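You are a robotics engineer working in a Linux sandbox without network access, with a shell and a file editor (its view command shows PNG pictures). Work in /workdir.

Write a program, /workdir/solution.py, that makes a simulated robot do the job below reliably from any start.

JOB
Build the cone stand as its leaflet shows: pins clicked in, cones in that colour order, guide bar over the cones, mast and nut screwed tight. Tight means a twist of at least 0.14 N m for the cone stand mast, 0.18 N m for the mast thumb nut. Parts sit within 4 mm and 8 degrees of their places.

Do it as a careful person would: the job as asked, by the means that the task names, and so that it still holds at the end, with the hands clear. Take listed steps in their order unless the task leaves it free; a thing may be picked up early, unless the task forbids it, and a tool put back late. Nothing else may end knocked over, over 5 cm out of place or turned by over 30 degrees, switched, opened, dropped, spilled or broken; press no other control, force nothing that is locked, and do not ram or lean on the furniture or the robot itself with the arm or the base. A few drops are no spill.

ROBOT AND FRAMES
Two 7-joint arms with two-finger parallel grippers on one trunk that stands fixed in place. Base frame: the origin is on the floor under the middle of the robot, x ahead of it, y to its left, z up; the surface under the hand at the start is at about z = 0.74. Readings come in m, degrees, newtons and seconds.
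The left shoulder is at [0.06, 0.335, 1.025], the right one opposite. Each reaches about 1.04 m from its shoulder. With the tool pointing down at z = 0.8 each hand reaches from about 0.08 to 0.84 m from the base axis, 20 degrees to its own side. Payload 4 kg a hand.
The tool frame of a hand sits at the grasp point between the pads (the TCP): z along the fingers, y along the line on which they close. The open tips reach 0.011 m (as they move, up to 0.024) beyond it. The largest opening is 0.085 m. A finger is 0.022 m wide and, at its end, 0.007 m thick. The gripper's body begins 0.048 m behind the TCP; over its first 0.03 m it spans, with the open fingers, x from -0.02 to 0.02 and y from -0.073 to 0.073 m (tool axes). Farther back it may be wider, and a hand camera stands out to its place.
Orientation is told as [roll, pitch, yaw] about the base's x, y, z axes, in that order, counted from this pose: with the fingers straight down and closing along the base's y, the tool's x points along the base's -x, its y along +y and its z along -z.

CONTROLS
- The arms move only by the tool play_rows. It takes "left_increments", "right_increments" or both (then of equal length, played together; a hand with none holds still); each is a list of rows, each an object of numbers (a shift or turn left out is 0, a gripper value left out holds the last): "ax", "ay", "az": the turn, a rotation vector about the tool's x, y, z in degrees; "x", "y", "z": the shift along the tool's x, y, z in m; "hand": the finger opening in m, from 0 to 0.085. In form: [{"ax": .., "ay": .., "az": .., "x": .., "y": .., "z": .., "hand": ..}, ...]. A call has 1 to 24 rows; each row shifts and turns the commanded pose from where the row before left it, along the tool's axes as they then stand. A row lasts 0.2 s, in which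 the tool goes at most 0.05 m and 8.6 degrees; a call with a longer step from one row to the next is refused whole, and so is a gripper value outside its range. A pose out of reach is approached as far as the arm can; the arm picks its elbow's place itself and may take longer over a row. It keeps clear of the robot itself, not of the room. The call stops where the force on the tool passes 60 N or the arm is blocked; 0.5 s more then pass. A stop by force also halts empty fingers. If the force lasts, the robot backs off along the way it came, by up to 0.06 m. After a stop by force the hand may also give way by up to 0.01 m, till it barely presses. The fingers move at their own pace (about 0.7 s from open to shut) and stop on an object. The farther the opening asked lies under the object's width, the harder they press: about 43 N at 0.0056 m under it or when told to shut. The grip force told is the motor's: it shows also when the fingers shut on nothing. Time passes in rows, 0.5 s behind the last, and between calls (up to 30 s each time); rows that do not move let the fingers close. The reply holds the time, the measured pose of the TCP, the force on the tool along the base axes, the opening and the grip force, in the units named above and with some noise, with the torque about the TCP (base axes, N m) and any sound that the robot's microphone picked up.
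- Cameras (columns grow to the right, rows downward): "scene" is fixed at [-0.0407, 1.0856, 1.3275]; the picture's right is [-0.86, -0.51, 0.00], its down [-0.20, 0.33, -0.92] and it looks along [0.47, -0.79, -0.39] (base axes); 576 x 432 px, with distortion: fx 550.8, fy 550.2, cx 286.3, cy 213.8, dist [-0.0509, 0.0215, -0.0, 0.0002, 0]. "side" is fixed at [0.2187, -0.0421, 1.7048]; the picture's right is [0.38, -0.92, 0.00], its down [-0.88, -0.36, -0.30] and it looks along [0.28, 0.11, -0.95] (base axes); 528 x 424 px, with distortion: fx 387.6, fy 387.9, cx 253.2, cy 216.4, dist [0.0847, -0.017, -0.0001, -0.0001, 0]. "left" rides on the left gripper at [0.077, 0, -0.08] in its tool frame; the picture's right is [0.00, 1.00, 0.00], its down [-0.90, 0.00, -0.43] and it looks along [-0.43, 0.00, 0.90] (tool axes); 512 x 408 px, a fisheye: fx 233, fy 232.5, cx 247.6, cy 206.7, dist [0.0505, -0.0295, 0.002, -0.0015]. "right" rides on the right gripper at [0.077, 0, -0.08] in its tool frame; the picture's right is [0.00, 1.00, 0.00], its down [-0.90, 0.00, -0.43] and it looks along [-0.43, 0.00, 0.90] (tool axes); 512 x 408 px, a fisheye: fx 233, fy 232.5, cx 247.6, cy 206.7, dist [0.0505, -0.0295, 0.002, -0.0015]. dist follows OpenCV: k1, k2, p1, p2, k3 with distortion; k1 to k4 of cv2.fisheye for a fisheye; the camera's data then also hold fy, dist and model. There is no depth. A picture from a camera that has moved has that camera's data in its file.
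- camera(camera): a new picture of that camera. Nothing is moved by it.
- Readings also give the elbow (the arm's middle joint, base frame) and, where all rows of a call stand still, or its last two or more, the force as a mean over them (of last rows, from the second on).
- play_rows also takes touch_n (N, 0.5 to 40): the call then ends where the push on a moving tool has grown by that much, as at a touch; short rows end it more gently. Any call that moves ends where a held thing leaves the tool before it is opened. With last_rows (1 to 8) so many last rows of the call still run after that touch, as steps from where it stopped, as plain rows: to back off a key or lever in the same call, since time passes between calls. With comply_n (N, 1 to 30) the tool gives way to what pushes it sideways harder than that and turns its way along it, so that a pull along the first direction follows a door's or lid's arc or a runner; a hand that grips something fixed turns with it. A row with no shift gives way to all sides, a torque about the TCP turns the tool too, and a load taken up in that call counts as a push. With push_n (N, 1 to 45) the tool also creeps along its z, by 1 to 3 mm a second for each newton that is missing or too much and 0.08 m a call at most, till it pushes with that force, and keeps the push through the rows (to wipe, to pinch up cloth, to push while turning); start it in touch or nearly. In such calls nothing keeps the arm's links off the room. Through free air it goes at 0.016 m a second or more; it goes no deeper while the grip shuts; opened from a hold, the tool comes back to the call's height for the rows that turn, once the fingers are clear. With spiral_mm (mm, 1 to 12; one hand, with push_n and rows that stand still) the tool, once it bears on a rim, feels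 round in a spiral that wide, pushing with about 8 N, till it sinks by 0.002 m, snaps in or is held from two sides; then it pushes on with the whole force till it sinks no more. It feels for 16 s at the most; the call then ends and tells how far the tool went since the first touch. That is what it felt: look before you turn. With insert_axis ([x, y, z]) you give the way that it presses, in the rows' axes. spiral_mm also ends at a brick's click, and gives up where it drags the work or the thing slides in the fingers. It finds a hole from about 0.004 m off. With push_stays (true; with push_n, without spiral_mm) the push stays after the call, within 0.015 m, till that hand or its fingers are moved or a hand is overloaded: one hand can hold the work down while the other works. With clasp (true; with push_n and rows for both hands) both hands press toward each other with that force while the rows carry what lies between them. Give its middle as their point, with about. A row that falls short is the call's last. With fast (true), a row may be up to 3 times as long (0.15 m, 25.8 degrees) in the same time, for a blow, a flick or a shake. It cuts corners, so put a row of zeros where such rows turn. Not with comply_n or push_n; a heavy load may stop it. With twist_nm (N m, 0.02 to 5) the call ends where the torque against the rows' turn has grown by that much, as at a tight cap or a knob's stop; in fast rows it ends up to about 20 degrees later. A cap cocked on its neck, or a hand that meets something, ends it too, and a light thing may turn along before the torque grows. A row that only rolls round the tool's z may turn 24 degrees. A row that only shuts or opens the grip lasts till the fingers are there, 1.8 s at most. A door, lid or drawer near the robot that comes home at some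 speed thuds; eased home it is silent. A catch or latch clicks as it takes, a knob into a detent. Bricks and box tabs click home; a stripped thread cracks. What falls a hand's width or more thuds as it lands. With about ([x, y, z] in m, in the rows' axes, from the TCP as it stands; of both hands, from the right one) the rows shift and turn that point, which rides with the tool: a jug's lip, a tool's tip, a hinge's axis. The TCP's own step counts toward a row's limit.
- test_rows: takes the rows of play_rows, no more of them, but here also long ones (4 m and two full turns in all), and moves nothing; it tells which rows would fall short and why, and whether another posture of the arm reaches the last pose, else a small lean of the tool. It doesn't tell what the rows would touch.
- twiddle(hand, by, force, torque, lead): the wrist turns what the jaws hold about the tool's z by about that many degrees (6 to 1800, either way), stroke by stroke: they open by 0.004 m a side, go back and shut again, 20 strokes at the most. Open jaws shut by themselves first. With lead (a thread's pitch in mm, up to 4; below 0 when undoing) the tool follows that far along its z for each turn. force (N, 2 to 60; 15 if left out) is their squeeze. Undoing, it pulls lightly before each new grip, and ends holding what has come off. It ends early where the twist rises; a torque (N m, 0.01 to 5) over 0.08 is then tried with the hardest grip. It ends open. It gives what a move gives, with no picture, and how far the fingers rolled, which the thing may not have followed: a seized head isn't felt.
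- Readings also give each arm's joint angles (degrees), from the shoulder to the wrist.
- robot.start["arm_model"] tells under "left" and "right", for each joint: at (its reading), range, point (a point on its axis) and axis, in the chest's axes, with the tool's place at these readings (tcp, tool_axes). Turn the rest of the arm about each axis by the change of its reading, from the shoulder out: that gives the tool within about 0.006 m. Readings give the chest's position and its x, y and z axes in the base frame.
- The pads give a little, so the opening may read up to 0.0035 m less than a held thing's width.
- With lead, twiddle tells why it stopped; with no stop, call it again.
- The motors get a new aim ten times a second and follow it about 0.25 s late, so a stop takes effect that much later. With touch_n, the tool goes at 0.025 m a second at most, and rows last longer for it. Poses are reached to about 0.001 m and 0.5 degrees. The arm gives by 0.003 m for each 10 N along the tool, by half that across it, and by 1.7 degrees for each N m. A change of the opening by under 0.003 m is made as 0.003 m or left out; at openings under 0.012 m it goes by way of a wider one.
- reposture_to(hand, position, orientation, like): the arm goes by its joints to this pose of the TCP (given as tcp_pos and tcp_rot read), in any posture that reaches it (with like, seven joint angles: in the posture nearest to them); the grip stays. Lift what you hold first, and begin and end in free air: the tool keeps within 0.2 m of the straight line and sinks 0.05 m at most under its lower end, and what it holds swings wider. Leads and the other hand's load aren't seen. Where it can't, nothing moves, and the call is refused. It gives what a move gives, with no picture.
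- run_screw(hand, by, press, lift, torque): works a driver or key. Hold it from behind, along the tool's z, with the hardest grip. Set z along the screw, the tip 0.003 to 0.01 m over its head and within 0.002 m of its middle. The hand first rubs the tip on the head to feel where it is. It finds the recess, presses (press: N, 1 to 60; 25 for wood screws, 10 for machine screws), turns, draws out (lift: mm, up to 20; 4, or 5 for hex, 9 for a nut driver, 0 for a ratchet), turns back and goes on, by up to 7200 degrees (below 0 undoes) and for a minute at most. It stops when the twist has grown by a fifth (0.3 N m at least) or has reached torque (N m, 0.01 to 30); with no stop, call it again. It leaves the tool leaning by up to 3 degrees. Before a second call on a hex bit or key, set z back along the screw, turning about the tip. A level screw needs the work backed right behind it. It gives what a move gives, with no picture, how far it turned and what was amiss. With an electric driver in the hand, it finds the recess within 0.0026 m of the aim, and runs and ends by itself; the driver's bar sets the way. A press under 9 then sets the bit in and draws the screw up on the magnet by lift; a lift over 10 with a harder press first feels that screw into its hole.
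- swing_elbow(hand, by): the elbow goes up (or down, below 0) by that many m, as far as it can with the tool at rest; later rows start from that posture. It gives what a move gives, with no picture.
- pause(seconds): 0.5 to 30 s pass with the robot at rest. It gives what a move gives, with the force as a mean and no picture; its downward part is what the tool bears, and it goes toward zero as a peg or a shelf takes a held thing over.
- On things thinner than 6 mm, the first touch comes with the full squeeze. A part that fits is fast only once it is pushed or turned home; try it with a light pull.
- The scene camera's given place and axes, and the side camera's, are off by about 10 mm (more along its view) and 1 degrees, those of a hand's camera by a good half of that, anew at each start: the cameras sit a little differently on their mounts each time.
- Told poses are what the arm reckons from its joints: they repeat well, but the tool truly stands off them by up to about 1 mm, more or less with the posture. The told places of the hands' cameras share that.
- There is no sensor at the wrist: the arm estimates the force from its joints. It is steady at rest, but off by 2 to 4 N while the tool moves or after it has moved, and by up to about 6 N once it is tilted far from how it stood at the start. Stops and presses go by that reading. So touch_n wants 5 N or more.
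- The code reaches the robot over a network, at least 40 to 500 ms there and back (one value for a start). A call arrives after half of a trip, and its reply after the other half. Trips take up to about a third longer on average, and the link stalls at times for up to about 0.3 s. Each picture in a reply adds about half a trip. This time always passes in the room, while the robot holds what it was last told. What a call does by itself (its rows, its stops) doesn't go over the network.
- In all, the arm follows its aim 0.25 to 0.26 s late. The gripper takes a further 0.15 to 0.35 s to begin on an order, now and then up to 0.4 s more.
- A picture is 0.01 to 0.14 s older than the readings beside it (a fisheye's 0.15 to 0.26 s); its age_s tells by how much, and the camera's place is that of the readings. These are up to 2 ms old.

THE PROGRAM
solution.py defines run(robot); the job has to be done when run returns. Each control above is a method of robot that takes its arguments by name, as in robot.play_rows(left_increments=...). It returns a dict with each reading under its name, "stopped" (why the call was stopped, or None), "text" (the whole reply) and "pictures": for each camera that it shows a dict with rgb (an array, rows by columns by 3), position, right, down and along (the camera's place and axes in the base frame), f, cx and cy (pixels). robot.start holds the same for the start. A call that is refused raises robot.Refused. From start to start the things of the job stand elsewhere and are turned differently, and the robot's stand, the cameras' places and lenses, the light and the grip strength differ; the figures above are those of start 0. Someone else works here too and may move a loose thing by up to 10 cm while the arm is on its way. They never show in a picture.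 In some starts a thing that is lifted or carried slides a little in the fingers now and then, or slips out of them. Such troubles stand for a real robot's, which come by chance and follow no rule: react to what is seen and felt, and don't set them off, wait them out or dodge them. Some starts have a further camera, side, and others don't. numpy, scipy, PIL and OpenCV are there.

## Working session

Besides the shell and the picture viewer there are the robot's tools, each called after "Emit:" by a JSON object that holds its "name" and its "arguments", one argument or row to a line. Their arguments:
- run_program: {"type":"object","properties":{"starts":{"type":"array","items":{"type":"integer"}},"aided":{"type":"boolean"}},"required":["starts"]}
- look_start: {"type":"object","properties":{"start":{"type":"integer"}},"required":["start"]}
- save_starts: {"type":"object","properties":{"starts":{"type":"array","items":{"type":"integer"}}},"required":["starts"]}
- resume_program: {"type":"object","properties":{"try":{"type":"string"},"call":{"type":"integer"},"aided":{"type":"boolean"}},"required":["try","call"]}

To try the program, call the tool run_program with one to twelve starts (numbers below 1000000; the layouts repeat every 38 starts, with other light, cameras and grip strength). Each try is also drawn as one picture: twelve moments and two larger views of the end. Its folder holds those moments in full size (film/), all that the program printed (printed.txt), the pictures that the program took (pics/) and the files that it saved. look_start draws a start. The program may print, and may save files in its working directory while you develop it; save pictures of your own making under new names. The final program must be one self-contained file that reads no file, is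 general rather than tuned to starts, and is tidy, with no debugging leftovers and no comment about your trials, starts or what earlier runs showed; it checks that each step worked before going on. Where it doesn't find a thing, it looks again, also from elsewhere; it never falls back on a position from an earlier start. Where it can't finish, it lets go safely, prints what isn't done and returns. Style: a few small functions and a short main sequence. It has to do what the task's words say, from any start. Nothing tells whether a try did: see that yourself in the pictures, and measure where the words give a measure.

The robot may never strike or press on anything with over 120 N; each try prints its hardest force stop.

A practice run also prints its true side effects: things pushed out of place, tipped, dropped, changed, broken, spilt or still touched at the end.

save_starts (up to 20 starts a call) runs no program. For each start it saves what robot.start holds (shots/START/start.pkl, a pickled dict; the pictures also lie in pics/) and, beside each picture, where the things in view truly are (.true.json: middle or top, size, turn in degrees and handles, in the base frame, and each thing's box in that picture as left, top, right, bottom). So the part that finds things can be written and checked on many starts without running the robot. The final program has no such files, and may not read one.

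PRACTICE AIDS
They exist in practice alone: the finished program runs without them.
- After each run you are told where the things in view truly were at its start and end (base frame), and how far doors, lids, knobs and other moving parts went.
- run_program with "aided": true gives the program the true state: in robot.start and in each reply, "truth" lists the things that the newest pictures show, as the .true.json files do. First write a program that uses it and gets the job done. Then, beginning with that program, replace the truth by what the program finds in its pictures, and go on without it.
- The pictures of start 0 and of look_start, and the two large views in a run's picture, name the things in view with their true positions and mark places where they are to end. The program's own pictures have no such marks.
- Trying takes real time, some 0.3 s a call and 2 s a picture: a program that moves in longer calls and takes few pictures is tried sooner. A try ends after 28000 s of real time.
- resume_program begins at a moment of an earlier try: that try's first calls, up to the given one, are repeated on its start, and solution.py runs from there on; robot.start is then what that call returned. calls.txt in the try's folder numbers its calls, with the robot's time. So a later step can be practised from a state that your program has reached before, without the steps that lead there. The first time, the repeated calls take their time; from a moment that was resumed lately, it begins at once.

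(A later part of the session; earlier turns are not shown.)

```bash
cd /workdir; ls; ls src dev; wc -l src/*; cat build.sh; cat src/10_head.py src/20_things.py
```

```text
build.sh
dev
old
pics
runs
shots
solution.py
src
start0
tmp
truth.py
dev:
ba.py
cam.py
e1.py
e10.py
e11.py
e12.py
e13.py
e2.py
e3.py
e4.py
e5.py
e6.py
e7.py
e8.py
e9.py
lay.py
lib0.py
meas.py
meas2.py
p2.py
p3.py
plantest.py
plot.py
show.py
x1.py
x2.py
xl.py

src:
10_head.py
20_things.py
30_hand.py
40_truth.py
50_plan.py
60_job.py
   36 src/10_head.py
   82 src/20_things.py
  150 src/30_hand.py
   70 src/40_truth.py
  136 src/50_plan.py
  342 src/60_job.py
  816 total
cd /workdir; cat src/10_head.py src/20_things.py src/30_hand.py src/${1:-40_truth}.py src/50_plan.py src/60_job.py > solution.py
"""Builds the cone stand: mast, pins, holders, cones, guide bar and nut, in the leaflet's order.

Lengths are in metres and angles in degrees. A pose is (x, y, z, heading, lean). That of a thing is
taken at its foot, and it stands upright at lean 0. That of a hand is taken between the pad ends; its
camera is on the side of the heading, and the fingers lean that way. The jaws close along a level line.
"""
from collections import namedtuple

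import cv2
import numpy as np
from scipy.optimize import least_squares
from scipy.sparse.csgraph import dijkstra
from scipy.spatial.transform import Rotation

TABLE = 0.74
UP = np.array([0, 0, 1.0, 0, 0])


class Setback(Exception):
    """A step went wrong and may be tried again after a new look."""


def axes(heading, lean=0.0):
    """The forward, left and up axes of a pose, as columns."""
    heading, lean = np.broadcast_arrays(np.radians(heading), np.radians(lean))
    out = np.stack([np.cos(heading), np.sin(heading), 0 * heading], -1)
    cos, sin = np.cos(lean)[..., None], np.sin(lean)[..., None]
    forward, up = out * cos + UP[:3] * sin, UP[:3] * cos - out * sin
    return np.stack([forward, np.cross(up, forward), up], -1)


def spaced(start, end, step):
    count = np.ceil(np.linalg.norm(np.subtract(end, start)) / step)
    return np.linspace(start, end, int(count) + 1)


# ---------------------------------------------------------------- the kit

def disc(z0, z1, r0, r1=None):
    return 0, 0, 0, 0, z0, z1, r0, r1 or r0


def box(x, y, length, width, height, corner=1):
    return x, y, length / 2 - corner, width / 2 - corner, 0, height, corner, corner


COLOURS = ["orange", "teal", "pink"]  # from left to right, with the mast at the back
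SHAPES = {kind: np.array(slabs) / 1000 for kind, slabs in {
    "base": [box(0, 0, 206, 115, 16, corner=12)],
    "block": [box(0, 0, 190, 44, 26)],
    "mast": [disc(12, 38, 13), disc(38, 195, 5), disc(195, 200, 9), disc(200, 226, 3)],
    "pin": [disc(10, 80, 6)],
    "holder": [disc(0, 4, 27), disc(4, 45, 12.5)],
    "bar": [disc(0, 12, 10.5), box(30, 0, 60, 12, 8), box(60, 0, 16, 160, 8)],
    "nut": [disc(0, 15, 12.7)],
    "leaflet": [box(70 + 9 * step, 220, 140 - 18 * step, 880, 38 * (step + 1)) for step in range(7)],
    **dict.fromkeys(COLOURS, [disc(0, 82, 26.5, 17), disc(82, 98, 11)])}.items()}
MAST_HOLE = (0, 0.0385)
PIN_HOLES = [(-0.07, -0.0215), (0, -0.0215), (0.07, -0.0215)]
BLOCK_SEATS = [("mast", 0.07, 0.014), ("pin", 0.015, 0.016), ("pin", -0.03, 0.016), ("pin", -0.075, 0.016)]

# A part's width between the pads, the heights for their lowest edge, best first, and the leans of the hand.
# Studs are taken low, so that they don't pivot in the fingers while they feel for their holes.
LEANS = (0, 15, 25, 35, 45, 55, 65)
GRIPS = {
    "mast": (0.010, (0.040, 0.048, 0.056), (-40, 55)),
    "pin": (0.012, (0.032, 0.046, 0.060), LEANS),
    "holder": (0.025, (0.024,), LEANS),
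    "nut": (0.025, (0.0015,), LEANS),
    "bar": (0.021, (0.001,), LEANS),
    **dict.fromkeys(COLOURS, (0.022, (0.088,), LEANS))}
COLLAR = (0.018, 0.186)


def outline_distance(slab, local, z):
    """Level distance from points in a thing's own frame to a slab's outline at height z; inside is below 0."""
    x, y, half_length, half_width, z0, z1, r0, r1 = slab
    dx, dy = abs(local[..., 0] - x) - half_length, abs(local[..., 1] - y) - half_width
    radius = r0 + (r1 - r0) * np.clip((z - z0) / max(z1 - z0, 1e-9), 0, 1)
    return np.hypot(np.maximum(dx, 0), np.maximum(dy, 0)) + np.minimum(np.maximum(dx, dy), 0) - radius


class Thing:
    def __init__(self, kind, pose):
        self.kind, self.pose = kind, np.array(pose, float)
        self.slabs = SHAPES[kind]
        self.height = self.slabs[:, 5].max()
        self.seat = None  # the thing that it sits in, and its place there
        self.lost, self.turned = False, 0

    def place(self, x, y, z=0.0, turn=0.0):
        """The pose of something that stands at (x, y, z) of this thing's frame."""
        return self.pose + np.r_[axes(*self.pose[3:]) @ [x, y, z], turn, 0]

    def local(self, points):
        return (points - self.pose[:3]) @ axes(*self.pose[3:])

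    def distance(self, points):
        local = self.local(points)
        z = local[..., 2]
        return np.min([np.hypot(np.maximum(outline_distance(slab, local, z), 0), z - np.clip(z, slab[4], slab[5]))
                       for slab in self.slabs], axis=0)

    def balls(self):
        """Balls (x, y, z, radius) that fill it."""
        balls = []
        for x, y, half_length, half_width, z0, z1, r0, _ in self.slabs:
            radius = r0 + min(half_length, half_width)
            reach = np.array([half_length, half_width]) - min(half_length, half_width)
            low = [x - reach[0], y - reach[1], min(z0 + radius / 2, z1)]
            high = [x + reach[0], y + reach[1], max(z1 - radius / 2, z0)]
            balls += [[*self.place(*point)[:3], radius] for point in spaced(low, high, 0.015)]
        return np.array(balls)

    def top(self):
        return self.pose[2] + self.height if abs(self.pose[4]) < 45 else self.balls()[:, 2:].sum(1).max()
```

```bash
cd /workdir; cat src/30_hand.py src/40_truth.py
```

```text
# ---------------------------------------------------------------- the hands

PAD = 0.012  # from the TCP to the middle of the pad ends
UPPER_ARM, FOREARM, HAND_LENGTH = 0.4208, 0.3143, 0.3095 + PAD
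PAD_BALLS = 20

# How a hand holds a part: where the pad ends are from its foot (forward, left, up), the hand's lean
# while the part is upright, the part's width, and the hand's heading less the part's, if that matters.
Hold = namedtuple("Hold", "offset lean width turn")


def tool_axes(poses):
    return axes(poses[..., 3], poses[..., 4]) * [1, -1, -1]


def hand_balls(opening):
    """Balls (x, y, z, radius) in the tool's axes that fill the hand; the pads come first."""
    gap = 500 * opening
    rods = [((x, side * (gap + 5), 6), (x, side * (gap + 5), -22), 5) for side in (-1, 1) for x in (-6, 6)]
    links = [(gap + 14, -34), (gap + 26, -40), (53 + gap / 4, -76), (32, -100), (14, -80), (gap + 14, -34)]
    rods += [((x, side * a[0], a[1]), (x, side * b[0], b[1]), 10)
             for side in (-1, 1) for x in (-9, 9) for a, b in zip(links, links[1:])]
    rods += [((0, -22, z), (0, 22, z), 19) for z in (-80, -100)]
    rods += [((0, 0, -130), (0, 0, -160), 41), ((0, 0, -190), (0, 0, -330), 47)]
    rods += [((-52, -8, z), (-52, 8, z), 17) for z in (-124, -146)]
    rods += [((77, 0, -113), (84, 0, -116), 19), ((70, 0, -122), (40, 0, -134), 14)]
    rods += [((x, -36, -171), (x, 36, -171), 17) for x in (50, 68)]
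    return np.array([[*point, radius] for a, b, radius in rods for point in spaced(a, b, 1.4 * radius)]) / 1000


def row(shift=(0, 0, 0), turn=(0, 0, 0)):
    return dict(zip(("x", "y", "z", "ax", "ay", "az"), np.round([*shift, *turn], 6).tolist()))


class Hand:
    def __init__(self, robot, name):
        self.robot, self.name = robot, name
        self.side = 1 if name == "left" else -1
        self.shoulder = np.array([0.06, 0.335 * self.side, 1.025])
        self.rest = np.array([0.36, 0.47 * self.side, 1.10, 0, 0])
        self.held, self.hold = None, None
        self.read(robot.start)

    def read(self, reply):
        self.reply = reply
        self.axes = Rotation.from_euler("xyz", reply[self.name + "_tcp_rot"], degrees=True).as_matrix() * [-1, 1, -1]
        self.tcp = np.array(reply[self.name + "_tcp_pos"])
        self.force = np.array(reply[self.name + "_contact_force"])
        self.opening = reply[self.name + "_grip_width"]
        self.joints = reply[self.name + "_joint angles"]
        heading = np.degrees(np.arctan2(self.axes[0, 1], -self.axes[1, 1]))
        wound = self.bearing(self.tcp) - self.side * self.joints[6]
        lean = np.degrees(np.arctan2(self.axes[2, 0], -self.axes[2, 2]))
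        self.pose = np.r_[self.tcp + PAD * self.axes[:, 2], heading + 360 * round((wound - heading) / 360), lean]
        if self.held:
            turn, tilt = self.hold.turn or 0, lean - self.hold.lean
            foot = self.pose[:3] - axes(heading, tilt) @ self.hold.offset
            self.held.pose = np.r_[foot, heading - turn, tilt * np.cos(np.radians(turn))]

    def take(self, thing, hold):
        """Notes how the thing, where it is now, lies in the shut fingers."""
        tilt = thing.pose[4] * np.cos(np.radians(thing.pose[3] - self.pose[3]))
        offset = (self.pose[:3] - thing.pose[:3]) @ axes(self.pose[3], tilt) * [1, 0, 1]
        self.held, self.hold, thing.seat = thing, hold._replace(offset=offset, lean=self.pose[4] - tilt), None
        self.read(self.reply)

    def bearing(self, points):
        return np.degrees(np.arctan2(points[..., 1] - self.shoulder[1], points[..., 0] - self.shoulder[0]))

    def strain(self, poses):
        """How near the arm, elbow up, comes to the end of its reach or of a wrist joint; 1 is the end."""
        tool = tool_axes(poses)
        wrist = poses[..., :3] - HAND_LENGTH * tool[..., 2]
        length = np.linalg.norm(wrist - self.shoulder, axis=-1)
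        fold = (length ** 2 + FOREARM ** 2 - UPPER_ARM ** 2) / (2 * length * FOREARM)
        pitch = np.arcsin((wrist[..., 2] - self.shoulder[2]) / length) - np.arccos(np.clip(fold, -1, 1))
        seen = np.swapaxes(axes(self.bearing(wrist), np.degrees(pitch)), -1, -2) @ tool
        swivel, bend, roll = np.degrees([np.arctan2(seen[..., 1, 2], -seen[..., 2, 2]),
                                         np.arccos(np.clip(seen[..., 0, 2], -1, 1)),
                                         np.arctan2(seen[..., 0, 1], seen[..., 0, 0])])
        roll = roll + 360 * np.round((poses[..., 3] - self.bearing(wrist) - roll) / 360)
        return np.max([abs(length - 0.498) / 0.218, abs(swivel) / 130, abs(bend - 64) / 48, abs(roll) / 166], axis=0)

    def play(self, rows, **options):
        """Plays the rows and tells why they were stopped, if so."""
        for first in range(0, len(rows), 24):
            self.read(self.robot.play_rows(**{self.name + "_increments": rows[first:first + 24]}, **options))
            stopped = self.reply["stopped"]
            if self.held and (self.opening < self.hold.width / 2 or "left the tool" in (stopped or "")):
                thing, self.held = self.held, None
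                thing.lost = True
                raise Setback(f"the {thing.kind} slipped out of the fingers")
            if stopped:
                return stopped
        return None

    def move(self, *poses, step=0.04, **options):
        rows, last, tcp, tool = [], self.pose, self.tcp, self.axes
        for pose in poses:
            count = int(max(np.linalg.norm(pose[:3] - last[:3]) / step, np.linalg.norm(pose[3:] - last[3:]) / 7.8)) + 1
            for between in np.linspace(last, pose, count + 1)[1:]:
                new_tool = tool_axes(between)
                new_tcp = between[:3] - PAD * new_tool[:, 2]
                rows.append(row((new_tcp - tcp) @ tool, Rotation.from_matrix(tool.T @ new_tool).as_rotvec(degrees=True)))
                tcp, tool = new_tcp, new_tool
            last = pose
        return self.play(rows, **options)

    def go(self, *poses, within=0.003):
        """Moves through free air and makes sure that the hand arrives."""
        for _ in range(3):
            stopped = self.move(*poses)
            off, turned = np.linalg.norm(self.pose[:3] - poses[-1][:3]), abs(self.pose[3:] - poses[-1][3:]).max()
            if stopped or off > 0.015 or turned > 5:
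                raise Setback(f"the {self.name} hand was held up on its way")
            if off < within and turned < 1000 * within:
                return
            poses = poses[-1:]

    def shift(self, *shifts, **options):
        return self.play([row(np.array(shift) @ self.axes) for shift in shifts], **options)

    def lower(self, pose, touch=7):
        """Goes down to the pose till it touches something, and tells how far above it the hand is."""
        stopped = self.move(pose, step=0.005, touch_n=touch)
        left = self.pose[2] - pose[2]
        if left > 0.0015 and not stopped:
            self.shift(UP[:3] * left)
        return left

    def grip(self, opening):
        if opening > 0:
            self.held = None
        self.play([{"hand": float(opening)}])

    def twisted(self):
        """Whether the wrist has flipped or the elbow has swung far out of the upright plane of the arm."""
        plane = axes(self.bearing(self.pose[:3] - HAND_LENGTH * self.axes[:, 2]))
        return self.joints[5] < 0 or abs((self.reply[self.name + "_elbow"] - self.shoulder) @ plane[:, 1]) > 0.12

    def untwist(self):
        """At the resting pose, brings the arm into its plain posture."""
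        aside = -self.side * float(self.bearing(self.rest))
        try:
            self.read(self.robot.reposture_to(hand=self.name, position=(self.rest + PAD * UP)[:3].tolist(),
                                              orientation=[0, 0, 180], like=[aside, 10, 0, 95, 0, 80, -aside]))
        except self.robot.Refused:
            self.read(self.robot.swing_elbow(hand=self.name, by=0.3))


# ---- aided stand-in for the eyes
import pickle
NAMES={'cone stand base':'base','cone stand mast':'mast','spool pin':'pin','cone holder':'holder','hemming thread cone':'cone','thread guide bar':'bar','mast thumb nut':'nut','pin block':'block','cone stand leaflet':'leaflet'}
def true_pose(t):
    k=NAMES[t['name']]; p=np.array([*t['centre'][:2],t['foot_top_z'][0],t['yaw'],0],float)
    if k=='bar': p[:3]+=axes(p[3])@[0,0.0288,0]; p[3]-=90
    if k=='block': p[3]+=90
    if k=='leaflet': p[3]+=90; p[:3]+=axes(p[3])@[-0.0965,0,0]
    return k,p
def _project(pic,P):
    d=P-pic['position']; x,y,z=d@pic['right'],d@pic['down'],d@pic['along']; k=pic['dist']
    r=np.hypot(x,y); t=np.arctan2(r,z); s=t*(1+k[0]*t**2+k[1]*t**4+k[2]*t**6+k[3]*t**8)/r
    return pic['f']*x*s+pic['cx'],pic['fy']*y*s+pic['cy']
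def _k(th): return 'cone' if th.kind in COLOURS else th.kind
class Scene:
    def __init__(s,robot):
        s.robot=robot; s.things=[]; s.n=0; s.log=open('log.txt','w'); s.seen=[]; s.t=0
        np.set_printoptions(suppress=True,precision=3,linewidth=200)
    def note(s,*a): print(f'[{s.t:.0f}]',*a,file=s.log,flush=True)
    def look(s,hand,label):
        hand.play([{}])
        r=s.robot.camera(camera=hand.name); pic=r['pictures'][hand.name]; s.t=hand.reply['time']
        pickle.dump(dict(pic=pic,hand=hand.name,tcp=hand.tcp,axes=hand.axes,pose=hand.pose,w=hand.opening,truth=r['truth'],label=label,held=s.things.index(hand.held) if hand.held else None,hold=tuple(hand.hold or ()),things=[(t.kind,t.pose.copy(),t.seat[0].kind if t.seat else None) for t in s.things]),open(f'v{s.n:03d}.pkl','wb')); s.n+=1
        s.truth=[t for t in r['truth'] if t['name'] in NAMES]
        if label=='survey': s.seen.append((pic,s.truth))
        if hand.held:
            c=[t for t in s.truth if NAMES[t['name']]==_k(hand.held)]
            if c:
                t=min(c,key=lambda t:np.linalg.norm(np.array(t['centre'])-hand.pose[:3]))
                s.note(f'v{s.n-1} {label} {hand.held.kind}: hand',np.round((np.array(t['centre'])-hand.pose[:3])@axes(hand.pose[3])*1000,1),'tilt',t['tilt'],'yaw',round(t['yaw']-hand.pose[3])%360,'w',hand.opening)
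        elif label.startswith(('fitted','stroke','square','recover')):
            s.note(f'v{s.n-1}',label,' '.join(f"{NAMES[t['name']]}({t['centre'][0]},{t['centre'][1]},{t['foot_top_z'][0]} y{t['yaw']:.0f} t{t['tilt']})" for t in s.truth if (np.hypot(*(t['centre'][:2]-hand.pose[:2]))<0.05 or 'base' in t['name'] or (t['tilt']>5 and 'leaf' not in t['name']))))
    def take_stock(s):
        all_=[]
        for pic,T in s.seen:
            for t in T:
                k,p=true_pose(t); o=[a for a in all_ if a[0]==k and np.linalg.norm(a[1][:2]-p[:2])<0.02]
                if not o: all_.append([k,p,[]]); o=all_[-1:]
                u,v=_project(pic,p[:3]+[0,0,0.06])
                if 5<u<500 and 5<v<400: o[0][2].append(pic['rgb'][int(v),int(u)].astype(float))
        cones=[a for a in all_ if a[0]=='cone']
        for a in cones:
            c=[x/(x.sum()+1) for x in a[2]]; c.sort(key=lambda x:-np.ptp(x)); a.append(np.median(c[:3],0))
        teal=min(cones,key=lambda a:a[3][0]); teal[0]='teal'; rest=sorted([a for a in cones if a is not teal],key=lambda a:a[3][2]); rest[0][0]='orange'; rest[1][0]='pink'
        s.things=[Thing(a[0],a[1]) for a in all_]
        s.note([(t.kind,t.pose.round(3).tolist()) for t in s.things])
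    def find(s,kind,fitted=False):
        c=[t for t in s.things if t.kind==kind and bool(t.seat)==fitted]
        base=[t for t in s.things if t.kind=='base'][0]
        return min(c,key=lambda t:np.linalg.norm(t.pose[:2]-base.pose[:2]*[0.6,1]))
    def update(s,hand,thing):
        moved=False
        for th in s.things:
            if th is hand.held or th.seat or th.kind=='leaflet': continue
            c=[(true_pose(t)[1],t) for t in s.truth if NAMES[t['name']]==_k(th)]
            c=[(p,t) for p,t in c if not any(o is not th and _k(o)==_k(th) and np.linalg.norm(o.pose[:2]-p[:2])<0.008 for o in s.things) and p[2]<0.775]
            if not c: continue
            p,t=min(c,key=lambda a:np.linalg.norm(a[0][:2]-th.pose[:2])); d=np.linalg.norm(p[:2]-th.pose[:2])
            if d>0.003 and (th is thing or th.lost or d<0.11): s.note('MOVED',th.kind,th.pose,p,'tilt',t['tilt'],'hand',hand.pose,'target',thing and thing.kind); moved|=d>0.006
            if th is thing or th.lost or d<0.11: th.pose=p; th.lost=False
            if t['tilt']>15 and th is thing: raise Setback(f'{th.kind} lies')
        for th in s.things:
            if th.seat: th.pose=th.seat[0].place(*th.seat[1])
        return moved
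    def recover(s,hand): s.look(hand,'recover'); s.update(hand,None)
    def confirm(s,hand,thing):
        s.look(hand,'confirm '+thing.kind)
        if s.update(hand,thing) and not hand.held and thing.kind!='base': raise Setback('something was moved')
```

```bash
cd /workdir; cat src/50_plan.py
```

```text
# ---------------------------------------------------------------- planning

TRAVEL = 0.87  # height of the fingertips over all loose parts
SLACK = 0.018  # how much wider than a part the jaws open


def clearance(poses, balls, things):
    """Least distance from the balls, carried along to each pose, to the things."""
    centres = poses[..., None, :3] + balls[:, :3] @ np.swapaxes(tool_axes(poses), -1, -2)
    least = np.full(poses.shape[:-1], 0.06)
    for thing in things:
        span = 0.11 + 2 * abs(thing.slabs[:, :4]).max() + thing.height * (abs(thing.pose[4]) > 45)
        near = (centres[..., 2] - balls[:, 3] < thing.top() + 0.06) & (abs(centres[..., :2] - thing.pose[:2]).max(-1) < span)
        distances = np.ones(near.shape)
        distances[near] = thing.distance(centres[near])
        least = np.minimum(least, (distances - balls[:, 3]).min(-1))
    return least


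def laden_balls(pose, opening, thing):
    """Balls that fill a hand at this pose and the thing that it carries, if any."""
    load = thing.balls() if thing else np.zeros((0, 4))
    return np.r_[hand_balls(opening), np.c_[(load[:, :3] - pose[:3]) @ tool_axes(pose), load[:, 3]]]


def route(hand, start, goal, balls, things):
    """Poses that lead to the goal, short and well clear of the things; None if there is no way."""
    ends = np.array([start, goal])
    random = np.random.default_rng(0)
    others = [end + UP * rise for end in ends for rise in (0.02, 0.04, 0.08, 0.13, 0.2)]
    others += [end + np.r_[random.uniform([-0.2, -0.15, 0], [0.06, 0.15, 0.2]) * spread, 0, 0]
               for end in ends for spread in [0.4, 1, 1] * 25]
    others += [np.r_[hand.shoulder[:2] * [1, 0.6] + [ahead, 0], 1.1, end[3], end[4] * share]
               for end in ends for ahead in (0.36, 0.5) for share in (0, 1)]
    others = np.array(others)
    others = others[hand.strain(others) < 1]
    nodes = np.r_[ends, others[clearance(others, balls, things) > 0.01]]
    lengths = np.linalg.norm((nodes[:, None] - nodes) * [1, 1, 1, 0.002, 0.003], axis=-1)
    costs, known = lengths + 0.05, np.zeros(lengths.shape, bool)
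    least = min(0.008, clearance(ends, balls, things).min() - 0.002)
    for _ in range(600):
        total, before = dijkstra(costs, indices=0, return_predecessors=True)
        if total[1] > 100:
            break
        path = [1]
        while path[0] != 0:
            path.insert(0, before[path[0]])
        legs = [(a, b) for a, b in zip(path, path[1:]) if not known[a, b]]
        if not legs:
            return nodes[path[1:]]
        for a, b in legs:
            poses = np.linspace(nodes[a], nodes[b], int(lengths[a, b] / 0.012) + 3)[1:-1]
            clear = clearance(poses, balls, things)
            blocked = clear.min() < least or hand.strain(poses).max() > max(hand.strain(nodes[a]), 1) + 0.01
            costs[a, b] += 1000 * blocked + 0.012 * (np.maximum(0.045 - clear, 0) ** 2).sum() / 0.015 ** 2
            known[a, b] = True
    return None


def pad_corner(lean):
    """How far the lowest corner of a leaning pad lies under the middle of its end."""
    return 0.011 * (np.cos(np.radians(lean)) + abs(np.sin(np.radians(lean))))


def hold_at(width, low, lean, turn=None):
    return Hold(np.array([0, 0, low + pad_corner(lean)]), lean, width, turn)


def hand_pose(pose, hold, heading):
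    """Where a hand with this hold and heading is while the part has the given pose."""
    tilt = pose[4] * np.cos(np.radians(pose[3] - heading))
    x, y, z = pose[:3] + axes(heading, tilt) @ hold.offset
    return np.array([x, y, max(z, TABLE + 0.001 + pad_corner(hold.lean + tilt)), heading, hold.lean + tilt])


def over(thing, pose):
    """How far a hand at this pose has to rise to be clear of the thing between its fingers."""
    return thing.top() + pad_corner(pose[4]) + 0.01 - pose[2]


def rate_headings(hand, thing, hold, rise, things):
    """Headings at which the hand can hold the thing and rise from there, each with a cost."""
    if hold.turn is not None:
        headings = (thing.pose[3] + hold.turn) % 360 + np.array([-360, 0])
    elif abs(thing.pose[4]) > 45:
        headings = thing.pose[3] % 180 + np.array([-360, -180, 0, 180])
    else:
        headings = np.arange(-240, 241, 10.0)
    poses = np.array([hand_pose(thing.pose, hold, heading) for heading in headings])
    rise = max(rise, over(thing, poses[0]))
    columns = poses[:, None] + spaced(0, rise, 0.02)[:, None] * UP
    strain = hand.strain(columns).max(1)
    usable = (strain < 1) & (-47 < poses[:, 4]) & (poses[:, 4] < 70)
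    columns, balls = columns[usable], hand_balls(hold.width + SLACK)
    clear = np.minimum(clearance(columns, balls, things), clearance(columns, balls[PAD_BALLS:], [thing]) + 0.01).min(1)
    costs = np.where(clear > 0.004, (np.maximum(0.025 - clear, 0) / 0.008) ** 2 + 1.5 * strain[usable] ** 8, np.inf)
    return headings[usable], costs


def plan_transfer(hands, thing, goal, rise, things, tried=()):
    """The best (cost, hand, hold, heading at the thing) to take a thing to the goal; cost inf if there is none."""
    others = [other for other in things if other is not thing]
    width, lows, leans = GRIPS[thing.kind]
    plans = [(np.inf, None, None, None)]
    for lean in leans:
        for rank, low in enumerate(lows):
            for hand in hands:
                fixed = ((lean - leans[0]) / 22) ** 2 ** (len(leans) > 2) + 1.5 * rank + 3 * tried.count((hand, lean))
                for turn in (0, 180) if thing.kind == "bar" else (None,):
                    if fixed > plans[0][0]:
                        continue
                    hold = hold_at(width, low, lean, turn)
                    takes, take_costs = rate_headings(hand, thing, hold, 0.04, others)
                    puts, put_costs = rate_headings(hand, Thing(thing.kind, goal), hold, rise, others)
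                    costs = fixed + take_costs[:, None] + put_costs + abs(takes[:, None] - puts) / 200
                    if costs.size and costs.min() < plans[0][0]:
                        i, j = np.unravel_index(costs.argmin(), costs.shape)
                        start, end = hand_pose(thing.pose, hold, takes[i]), hand_pose(goal, hold, puts[j])
                        balls = laden_balls(start, width, thing)
                        if route(hand, start + 0.04 * UP, end + rise * UP, balls, others) is not None:
                            plans.insert(0, (costs.min(), hand, hold, takes[i]))
    return plans[0]


def free_spots(thing, things):
    """Empty places on the table among the kit's parts, the nearest to the base first."""
    parts = [other for other in things if other.kind != "leaflet"]
    hull = cv2.convexHull(np.array([other.pose[:2] for other in parts], np.float32))
    spots = np.array([(x, y, TABLE) for x in np.arange(0.3, 0.9, 0.02) for y in np.arange(-0.5, 0.5, 0.02)
                      if cv2.pointPolygonTest(hull, (x, y), True) > -0.03])
    room = np.min([other.distance(spots + 0.01 * UP[:3]) for other in things if other is not thing], axis=0)
    base = next(other for other in things if other.kind == "base")
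    order = np.argsort(np.linalg.norm(spots[:, :2] - base.pose[:2] * [0.75, 1], axis=1) - 3 * np.minimum(room, 0.08))
    return [np.r_[spots[i], thing.pose[3], 0] for i in order if room[i] > 0.045 + 0.06 * (thing.kind == "bar")]
```

```bash
cd /workdir; cat src/60_job.py
```

```text
# ---------------------------------------------------------------- the steps

SURVEY = [(0.36, 0.20, 1.07, -10, 20), (0.50, 0.16, 1.07, -90, 15), (0.64, 0.18, 1.07, -10, 25), (0.55, 0.12, 1.07, 75, 15)]


class Job:
    def __init__(self, robot):
        self.hands = [Hand(robot, "left"), Hand(robot, "right")]
        self.scene = Scene(robot)
        self.tried = []  # the hands and leans taken so far in this step

    def others(self, thing):
        return [other for other in self.scene.things if other is not thing]

    def way(self, hand, goal):
        return route(hand, hand.pose, goal, laden_balls(hand.pose, hand.opening, hand.held), self.others(hand.held))

    def travel(self, hand, goal):
        """Brings a hand to a pose, with the other hand out of the way."""
        for other in self.hands:
            if other is not hand and np.linalg.norm(other.pose[:3] - other.rest[:3]) > 0.05:
                self.park(other)
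        if hand.twisted() and not hand.held:
            self.park(hand)
        poses = self.way(hand, goal)
        if poses is None:
            raise Setback(f"the {hand.name} hand finds no clear way")
        hand.go(*poses)

    def park(self, hand):
        aside = np.r_[hand.rest[:3], hand.pose[3:]]
        for goal in (aside, hand.rest)[::1 if hand.twisted() else -1]:
            poses = self.way(hand, goal)
            if poses is not None:
                hand.move(*poses)
                break
        if np.linalg.norm(hand.pose[:3] - hand.rest[:3]) > 0.1:
            raise Setback(f"the {hand.name} hand can't get out of the way")
        if hand.twisted():
            self.scene.note("UNTWIST", hand.name, hand.joints)
            hand.untwist()
            self.scene.note("   ->", hand.joints, hand.pose)

    def survey(self):
        """Looks over the table from high up with both hands, and finds the kit."""
        for hand in self.hands:
            hand.go(np.r_[hand.pose[:2], 1.08, hand.pose[3:]])
        self.hands[0].go(self.hands[0].rest)
        for hand in self.hands[::-1]:
            for view in SURVEY[::-1] if hand.side > 0 else SURVEY:
                hand.go(np.array(view) * [1, hand.side, 1, hand.side, 1])
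                self.scene.look(hand, "survey")
            if hand.side < 0:
                hand.go(hand.rest)
        self.scene.take_stock()

    def calibrate(self):
        """Looks at the base from close by and from all sides, which tells how the cameras truly sit."""
        base = self.scene.find("base")
        for hand in self.hands:
            balls = hand_balls(hand.opening)
            for turn in (120, 40, -40, -120):
                poses = np.array([np.r_[base.pose[:2] + back * (hand.shoulder[:2] - base.pose[:2]), z,
                                        hand.bearing(base.pose) + turn * hand.side, 0]
                                  for back in np.arange(0, 0.4, 0.04) for z in (0.86, 0.9, 0.94)])
                for pose in poses[(hand.strain(poses) < 0.97) & (clearance(poses, balls, self.scene.things) > 0.03)][:1]:
                    self.travel(hand, pose)
                    self.scene.look(hand, "calibrate")

    def pick(self, hand, thing, hold, heading):
        """Takes the thing and lifts it clear of its seat."""
        self.tried.append((hand, hold.lean))
        pose = hand_pose(thing.pose, hold, heading)
        self.travel(hand, pose + UP * max(over(thing, pose), min(TRAVEL - pose[2], 0.1)))
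        hand.grip(hold.width + SLACK)
        self.scene.confirm(hand, thing)
        pose = hand_pose(thing.pose, hold, heading)
        hand.go(pose + UP * over(thing, pose), within=0.001)
        self.scene.confirm(hand, thing)
        if hold.turn is not None or abs(thing.pose[4]) > 45:
            heading += (thing.pose[3] - heading + 90) % 180 - 90
        pose = hand_pose(thing.pose, hold, heading)
        if hand.lower(pose + UP * 0.001, touch=8) > 0.004:
            raise Setback(f"the fingers met something at the {thing.kind}")
        hand.go(pose, within=0.0008)
        hand.grip(0)
        if not -0.004 < hand.opening - hold.width < 0.003:
            raise Setback(f"the fingers missed the {thing.kind} {hand.opening}")
        hand.take(thing, hold)
        self.scene.look(hand, "gripped")
        hand.move(pose + UP * 0.015, step=0.008)
        hand.go(pose + UP * 0.04)
        self.scene.look(hand, "lifted")

    def fetch(self, thing, goal, rise):
        """Picks the thing up so that it can be taken to the goal, if need be by way of a better place on the table."""
        cost, hand, hold, heading = plan_transfer(self.hands, thing, goal, rise, self.scene.things, self.tried)
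        for spot in free_spots(thing, self.scene.things)[:40:4] if cost > 12 and thing.kind not in ("mast", "pin") else []:
            there = plan_transfer(self.hands, thing, spot, 0.06, self.scene.things, self.tried)
            onward = plan_transfer(self.hands, Thing(thing.kind, spot), goal, rise, self.others(thing))
            if there[0] < cost and onward[0] < 10:
                self.scene.note("relay", thing.kind, spot, there[1].name, there[2].lean, there[3])
                self.pick(there[1], thing, *there[2:])
                self.set_down(there[1], spot)
                cost, hand, hold, heading = plan_transfer(self.hands, thing, goal, rise, self.scene.things)
                break
        if cost == np.inf:
            raise Setback(f"no hand can bring the {thing.kind}")
        self.scene.note("plan", thing.kind, round(cost, 1), hand.name, hold.offset[2].round(3), hold.lean, heading, hand.joints)
        self.pick(hand, thing, hold, heading)
        return hand

    def carry(self, hand, goal, rise):
        """Brings the held thing to so far over the goal, and tells the heading that it took for it."""
        headings, costs = rate_headings(hand, Thing(hand.held.kind, goal), hand.hold, rise, self.others(hand.held))
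        for i in np.argsort(costs + abs(headings - hand.pose[3]) / 200)[:4]:
            pose = hand_pose(goal, hand.hold, headings[i]) + UP * rise
            if costs[i] < np.inf and self.way(hand, pose) is not None:
                self.travel(hand, pose)
                return headings[i]
        raise Setback(f"the {hand.name} hand can't bring the {hand.held.kind} to its place")

    def set_down(self, hand, spot):
        pose = hand_pose(spot, hand.hold, self.carry(hand, spot, 0.06))
        hand.go(pose + UP * 0.015)
        hand.lower(pose - UP * 0.008)
        self.release(hand)

    def release(self, hand):
        thing = hand.held
        hand.grip(hand.hold.width + SLACK)
        hand.go(hand.pose + UP * over(thing, hand.pose))

    def feel_rim(self, hand, seated, rim, aside):
        """Sets the held part down just beside its seat, and tells how much higher than thought the hand is then."""
        beside = seated + np.r_[aside, rim, 0, 0]
        hand.go(beside + UP * 0.008)
        higher = hand.lower(beside - UP * 0.012) - 0.012
        self.scene.note("rim", round(higher * 1000, 1))
        if higher < -0.009:
            raise Setback(f"the {hand.held.kind} doesn't meet its seat")
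        return higher

    def find_hole(self, hand, seated, rim):
        """Feels the held stud into its hole in the base."""
        inward = self.scene.find("base").pose[:2] - seated[:2]
        top = seated[2] + rim + self.feel_rim(hand, seated, rim, 0.008 * inward / np.linalg.norm(inward))
        for x, y in ((0, 0), (0.003, 0), (-0.002, 0.003), (-0.002, -0.003)):
            aim = np.r_[seated[:2] + (x, y), top, seated[3:]]
            hand.shift(UP[:3] * (top + 0.005 - hand.pose[2]))
            hand.go(aim + UP * 0.004, within=0.0008)
            for touch in (7, 10):
                if hand.pose[2] > top - 0.0025:
                    hand.lower(aim - UP * 0.012, touch)
                    self.scene.note("touch", touch, (hand.pose - aim)[:3] * 1000)
            if hand.pose[2] > top - 0.0025:
                top = hand.pose[2]
                hand.play([{}] * 2, push_n=8, spiral_mm=5, insert_axis=(-hand.axes[2]).tolist())
                self.scene.note("spiral", (hand.pose - aim)[:3] * 1000, hand.reply["stopped"])
            if hand.pose[2] < top - 0.0025:
                return
            top = hand.pose[2] + 0.0005
        raise Setback(f"the {hand.held.kind} doesn't find its hole")

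    def slip_on(self, hand, seated, rim):
        """Lowers the held part over its post; where it lands on the post, lifts it and tries a little to each side."""
        if rim < 0.01:
            seated = seated + UP * self.feel_rim(hand, seated, rim, 0.006 * axes(seated[3])[:2, 1])
        for number in range(60):
            radius, angle = 0.0007 * np.sqrt(number), 2.4 * number
            aim = seated + np.r_[radius * np.cos(angle), radius * np.sin(angle), 0, 0, 0]
            if hand.pose[2] < seated[2] + rim + 0.004:
                hand.shift(UP[:3] * (seated[2] + rim + 0.005 - hand.pose[2]))
            hand.go(aim + UP * (rim + 0.005), within=0.0008)
            left = hand.lower(aim - UP * 0.008) - 0.008
            self.scene.note("peck", number, round(left * 1000, 1), hand.force)
            if left < max(rim - 0.008, rim / 2):
                break
        else:
            raise Setback(f"the {hand.held.kind} doesn't find its post")
        for touch in (8, 12):
            if left > 0.002:
                left = hand.lower(aim - UP * 0.009, touch) - 0.009
                self.scene.note("deeper", touch, round(left * 1000, 1), hand.force)
        if left > 0.007:
            raise Setback(f"the {hand.held.kind} doesn't go down on its post")

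    def click(self, hand):
        """Presses the held pin straight down till it snaps in."""
        start, pressed = hand.pose.copy(), np.zeros(3)
        for _ in range(22):
            shift = np.r_[start[:2] - hand.pose[:2], -0.003]
            hand.shift(shift, np.zeros(3))
            pressed += shift
            snapped = "snap" in hand.reply["text"]
            if snapped or hand.force[2] > 50 or hand.pose[2] < start[2] - 0.012:
                break
        self.scene.note("click", snapped, (hand.pose - start)[:3] * 1000, hand.force)
        hand.shift(*[(UP[:3] * (hand.pose[2] - start[2]) - pressed) / 2] * 2)
        if not snapped:
            raise Setback("the pin doesn't click in")

    def fit(self, kind, hole, z, rim):
        """Puts a part of this kind on its seat, z over the table, which it meets so much higher, and lets go."""
        base = self.scene.find("base")
        seat, rise = (*hole, z, -90), rim + 0.014
        hand = next((hand for hand in self.hands if hand.held), None)
        hand = hand or self.fetch(self.scene.find(kind), base.place(*seat), rise)
        thing, heading = hand.held, self.carry(hand, base.place(*seat), rise)
        self.scene.confirm(hand, base)
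        self.scene.note("   joints", hand.pose, hand.joints)
        seated = hand_pose(base.place(*seat), hand.hold, heading)
        if kind in ("mast", "pin"):
            self.find_hole(hand, seated, rim)
        else:
            self.slip_on(hand, seated, rim)
        if kind == "pin":
            self.click(hand)
            seat = (*hole, 0.006, -90)
        self.scene.look(hand, "seated")
        thing.seat = base, seat
        self.release(hand)
        thing.pose = base.place(*seat)
        self.scene.look(hand, "fitted " + kind)

    def plan_strokes(self, thing, width, low):
        """The hand, hold and first and last heading for the longest strokes round an upright part."""
        others = [other for other in self.others(thing) if other.kind != "bar"]
        for lean, least in ((0, 120), (10, 100), (18, 90), (25, 80), (32, 50)):
            for hand in sorted(self.hands, key=lambda hand: np.linalg.norm(hand.shoulder - thing.pose[:3])):
                hold = hold_at(width, low, lean)
                headings, costs = rate_headings(hand, thing, hold, 0, others)
                headings = headings[(costs < 4) & (abs(headings - hand.bearing(thing.pose)) < 145)]
                longest = max(np.split(headings, np.flatnonzero(np.diff(headings) > 10) + 1), key=len)
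                if len(longest) and longest[-1] - longest[0] >= least:
                    return hand, hold, longest[-1], longest[0]
        raise Setback(f"no hand can turn the {thing.kind}")

    def screw(self, kind, grip, degrees, pitch, tight):
        """Turns the part, stroke by stroke, till it has gone so many degrees in all; if tight, till its twist stops it."""
        thing = self.scene.find(kind, fitted=True)
        hand, hold, first, last = self.plan_strokes(thing, *grip)
        self.scene.note("strokes", hand.name, hold.lean, first, last, hand.joints)
        middle = hand_pose(thing.pose, hold, (first + last) / 2)
        self.travel(hand, middle + UP * over(thing, middle))
        hand.grip(hold.width + 0.012)
        self.scene.confirm(hand, self.scene.find("base"))
        if hand.lower(hand_pose(thing.pose, hold, middle[3])) > 0.004:
            raise Setback(f"the fingers met something at the {kind}")
        stops = 0
        while (stops < 2 and thing.turned < degrees + 900) if tight else thing.turned < degrees - 10:
            start = hand_pose(thing.pose, hold, first) - UP * pitch * min(thing.turned, degrees) / 360
            hand.go(start, within=0.001)
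            hand.grip(0)
            if abs(hand.opening - hold.width) > 0.004:
                raise Setback(f"the fingers missed the {kind} {hand.opening}")
            ending = tight and thing.turned > degrees - 60
            sweep = min(first - last, max(degrees - 50 - thing.turned, 60) if tight else degrees - thing.turned)
            count = int(sweep / (5 if ending else 8.4 if hold.lean else 20)) + 1
            stopped = hand.play([row(turn=-sweep / count * tool_axes(start)[2])] * count, about=[0, 0, PAD], twist_nm=0.3)
            done = first - hand.pose[3]
            thing.turned += done
            self.scene.note("  stroke", round(thing.turned), round(done), hand.opening, hand.reply[hand.name + "_grasp_force"], hand.reply[hand.name + "_torque"], bool(stopped), "crack" in hand.reply["text"], hand.joints)
            stops = stops + 1 if stopped and thing.turned > degrees else 0
            hand.grip(hold.width + 0.012)
            if not hold.lean and done > 20:
                hand.play([row(turn=[0, 0, -done / count])] * count)
        hand.go(np.r_[hand.pose[:3], middle[3:]])
        hand.go(hand.pose + UP * over(thing, hand.pose))
        self.scene.look(hand, "stroke")
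        if tight and stops < 2:
            raise Setback(f"the {kind} doesn't get tight")

    def square_bar(self):
        """Shuts the jaws round the bar's stem where it should lie, which turns it over the cones."""
        bar = self.scene.find("bar", fitted=True)
        options = []
        for hand in self.hands:
            for lean in LEANS[:4]:
                for turn, ahead in ((0, 0.033), (180, -0.033)):
                    hold = Hold(np.array([ahead, 0, 0.001 + pad_corner(lean)]), lean, 0.012, turn)
                    headings, costs = rate_headings(hand, bar, hold, 0.035, self.others(bar))
                    options += [(cost + (lean / 22) ** 2, hand, hand_pose(bar.pose, hold, heading))
                                for heading, cost in zip(headings, costs) if cost < np.inf]
        if not options:
            raise Setback("no hand can reach the guide bar")
        _, hand, pose = min(options, key=lambda option: option[0])
        self.scene.note("square", hand.name, pose)
        self.travel(hand, pose + UP * 0.035)
        hand.grip(0.045)
        self.scene.look(hand, "square")
        if hand.lower(pose) > 0.004:
            raise Setback("the fingers met something at the guide bar")
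        hand.go(pose, within=0.0006)
        hand.grip(0)
        hand.grip(0.03)
        hand.go(pose + UP * 0.035)
        self.scene.look(hand, "squared")

    def recover(self):
        """After a setback, gets the hands clear of the work and finds what was lost."""
        for hand in self.hands:
            if hand.pose[2] < 1.02:
                if not hand.held:
                    hand.grip(min(max(hand.opening + 0.01, 0.045), 0.085))
                hand.move(hand.pose + UP * 0.03, step=0.01)
                self.scene.recover(hand)

    def attempt(self, step, *args):
        self.tried = []
        for _ in range(5):
            try:
                return step(*args)
            except Setback as setback:
                self.scene.note("SETBACK", setback, [hand.joints for hand in self.hands])
                if "moved" not in str(setback):
                    self.recover()
        raise Setback("gave up")


def run(robot):
    job = Job(robot)
    try:
        job.survey()
        job.calibrate()
        job.attempt(job.fit, "mast", MAST_HOLE, 0.011, 0.005)
        job.attempt(job.screw, "mast", COLLAR, 1450, 0.00125, True)
        for hole in PIN_HOLES:
            job.attempt(job.fit, "pin", hole, 0.0125, 0.0035)
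        for hole in PIN_HOLES:
            job.attempt(job.fit, "holder", hole, 0.016, 0.070)
        for colour, hole in zip(COLOURS, PIN_HOLES):
            job.attempt(job.fit, colour, hole, 0.021, 0.065)
        job.attempt(job.fit, "bar", MAST_HOLE, 0.206, 0.026)
        job.attempt(job.fit, "nut", MAST_HOLE, 0.224, 0.008)
        job.attempt(job.screw, "nut", (0.025, 0.0015), 2040, 0.001, False)
        job.attempt(job.square_bar)
        job.attempt(job.screw, "nut", (0.025, 0.0015), 2190, 0.001, True)
        for hand in job.hands:
            job.park(hand)
    except Setback as setback:
        print("not done:", setback)
```

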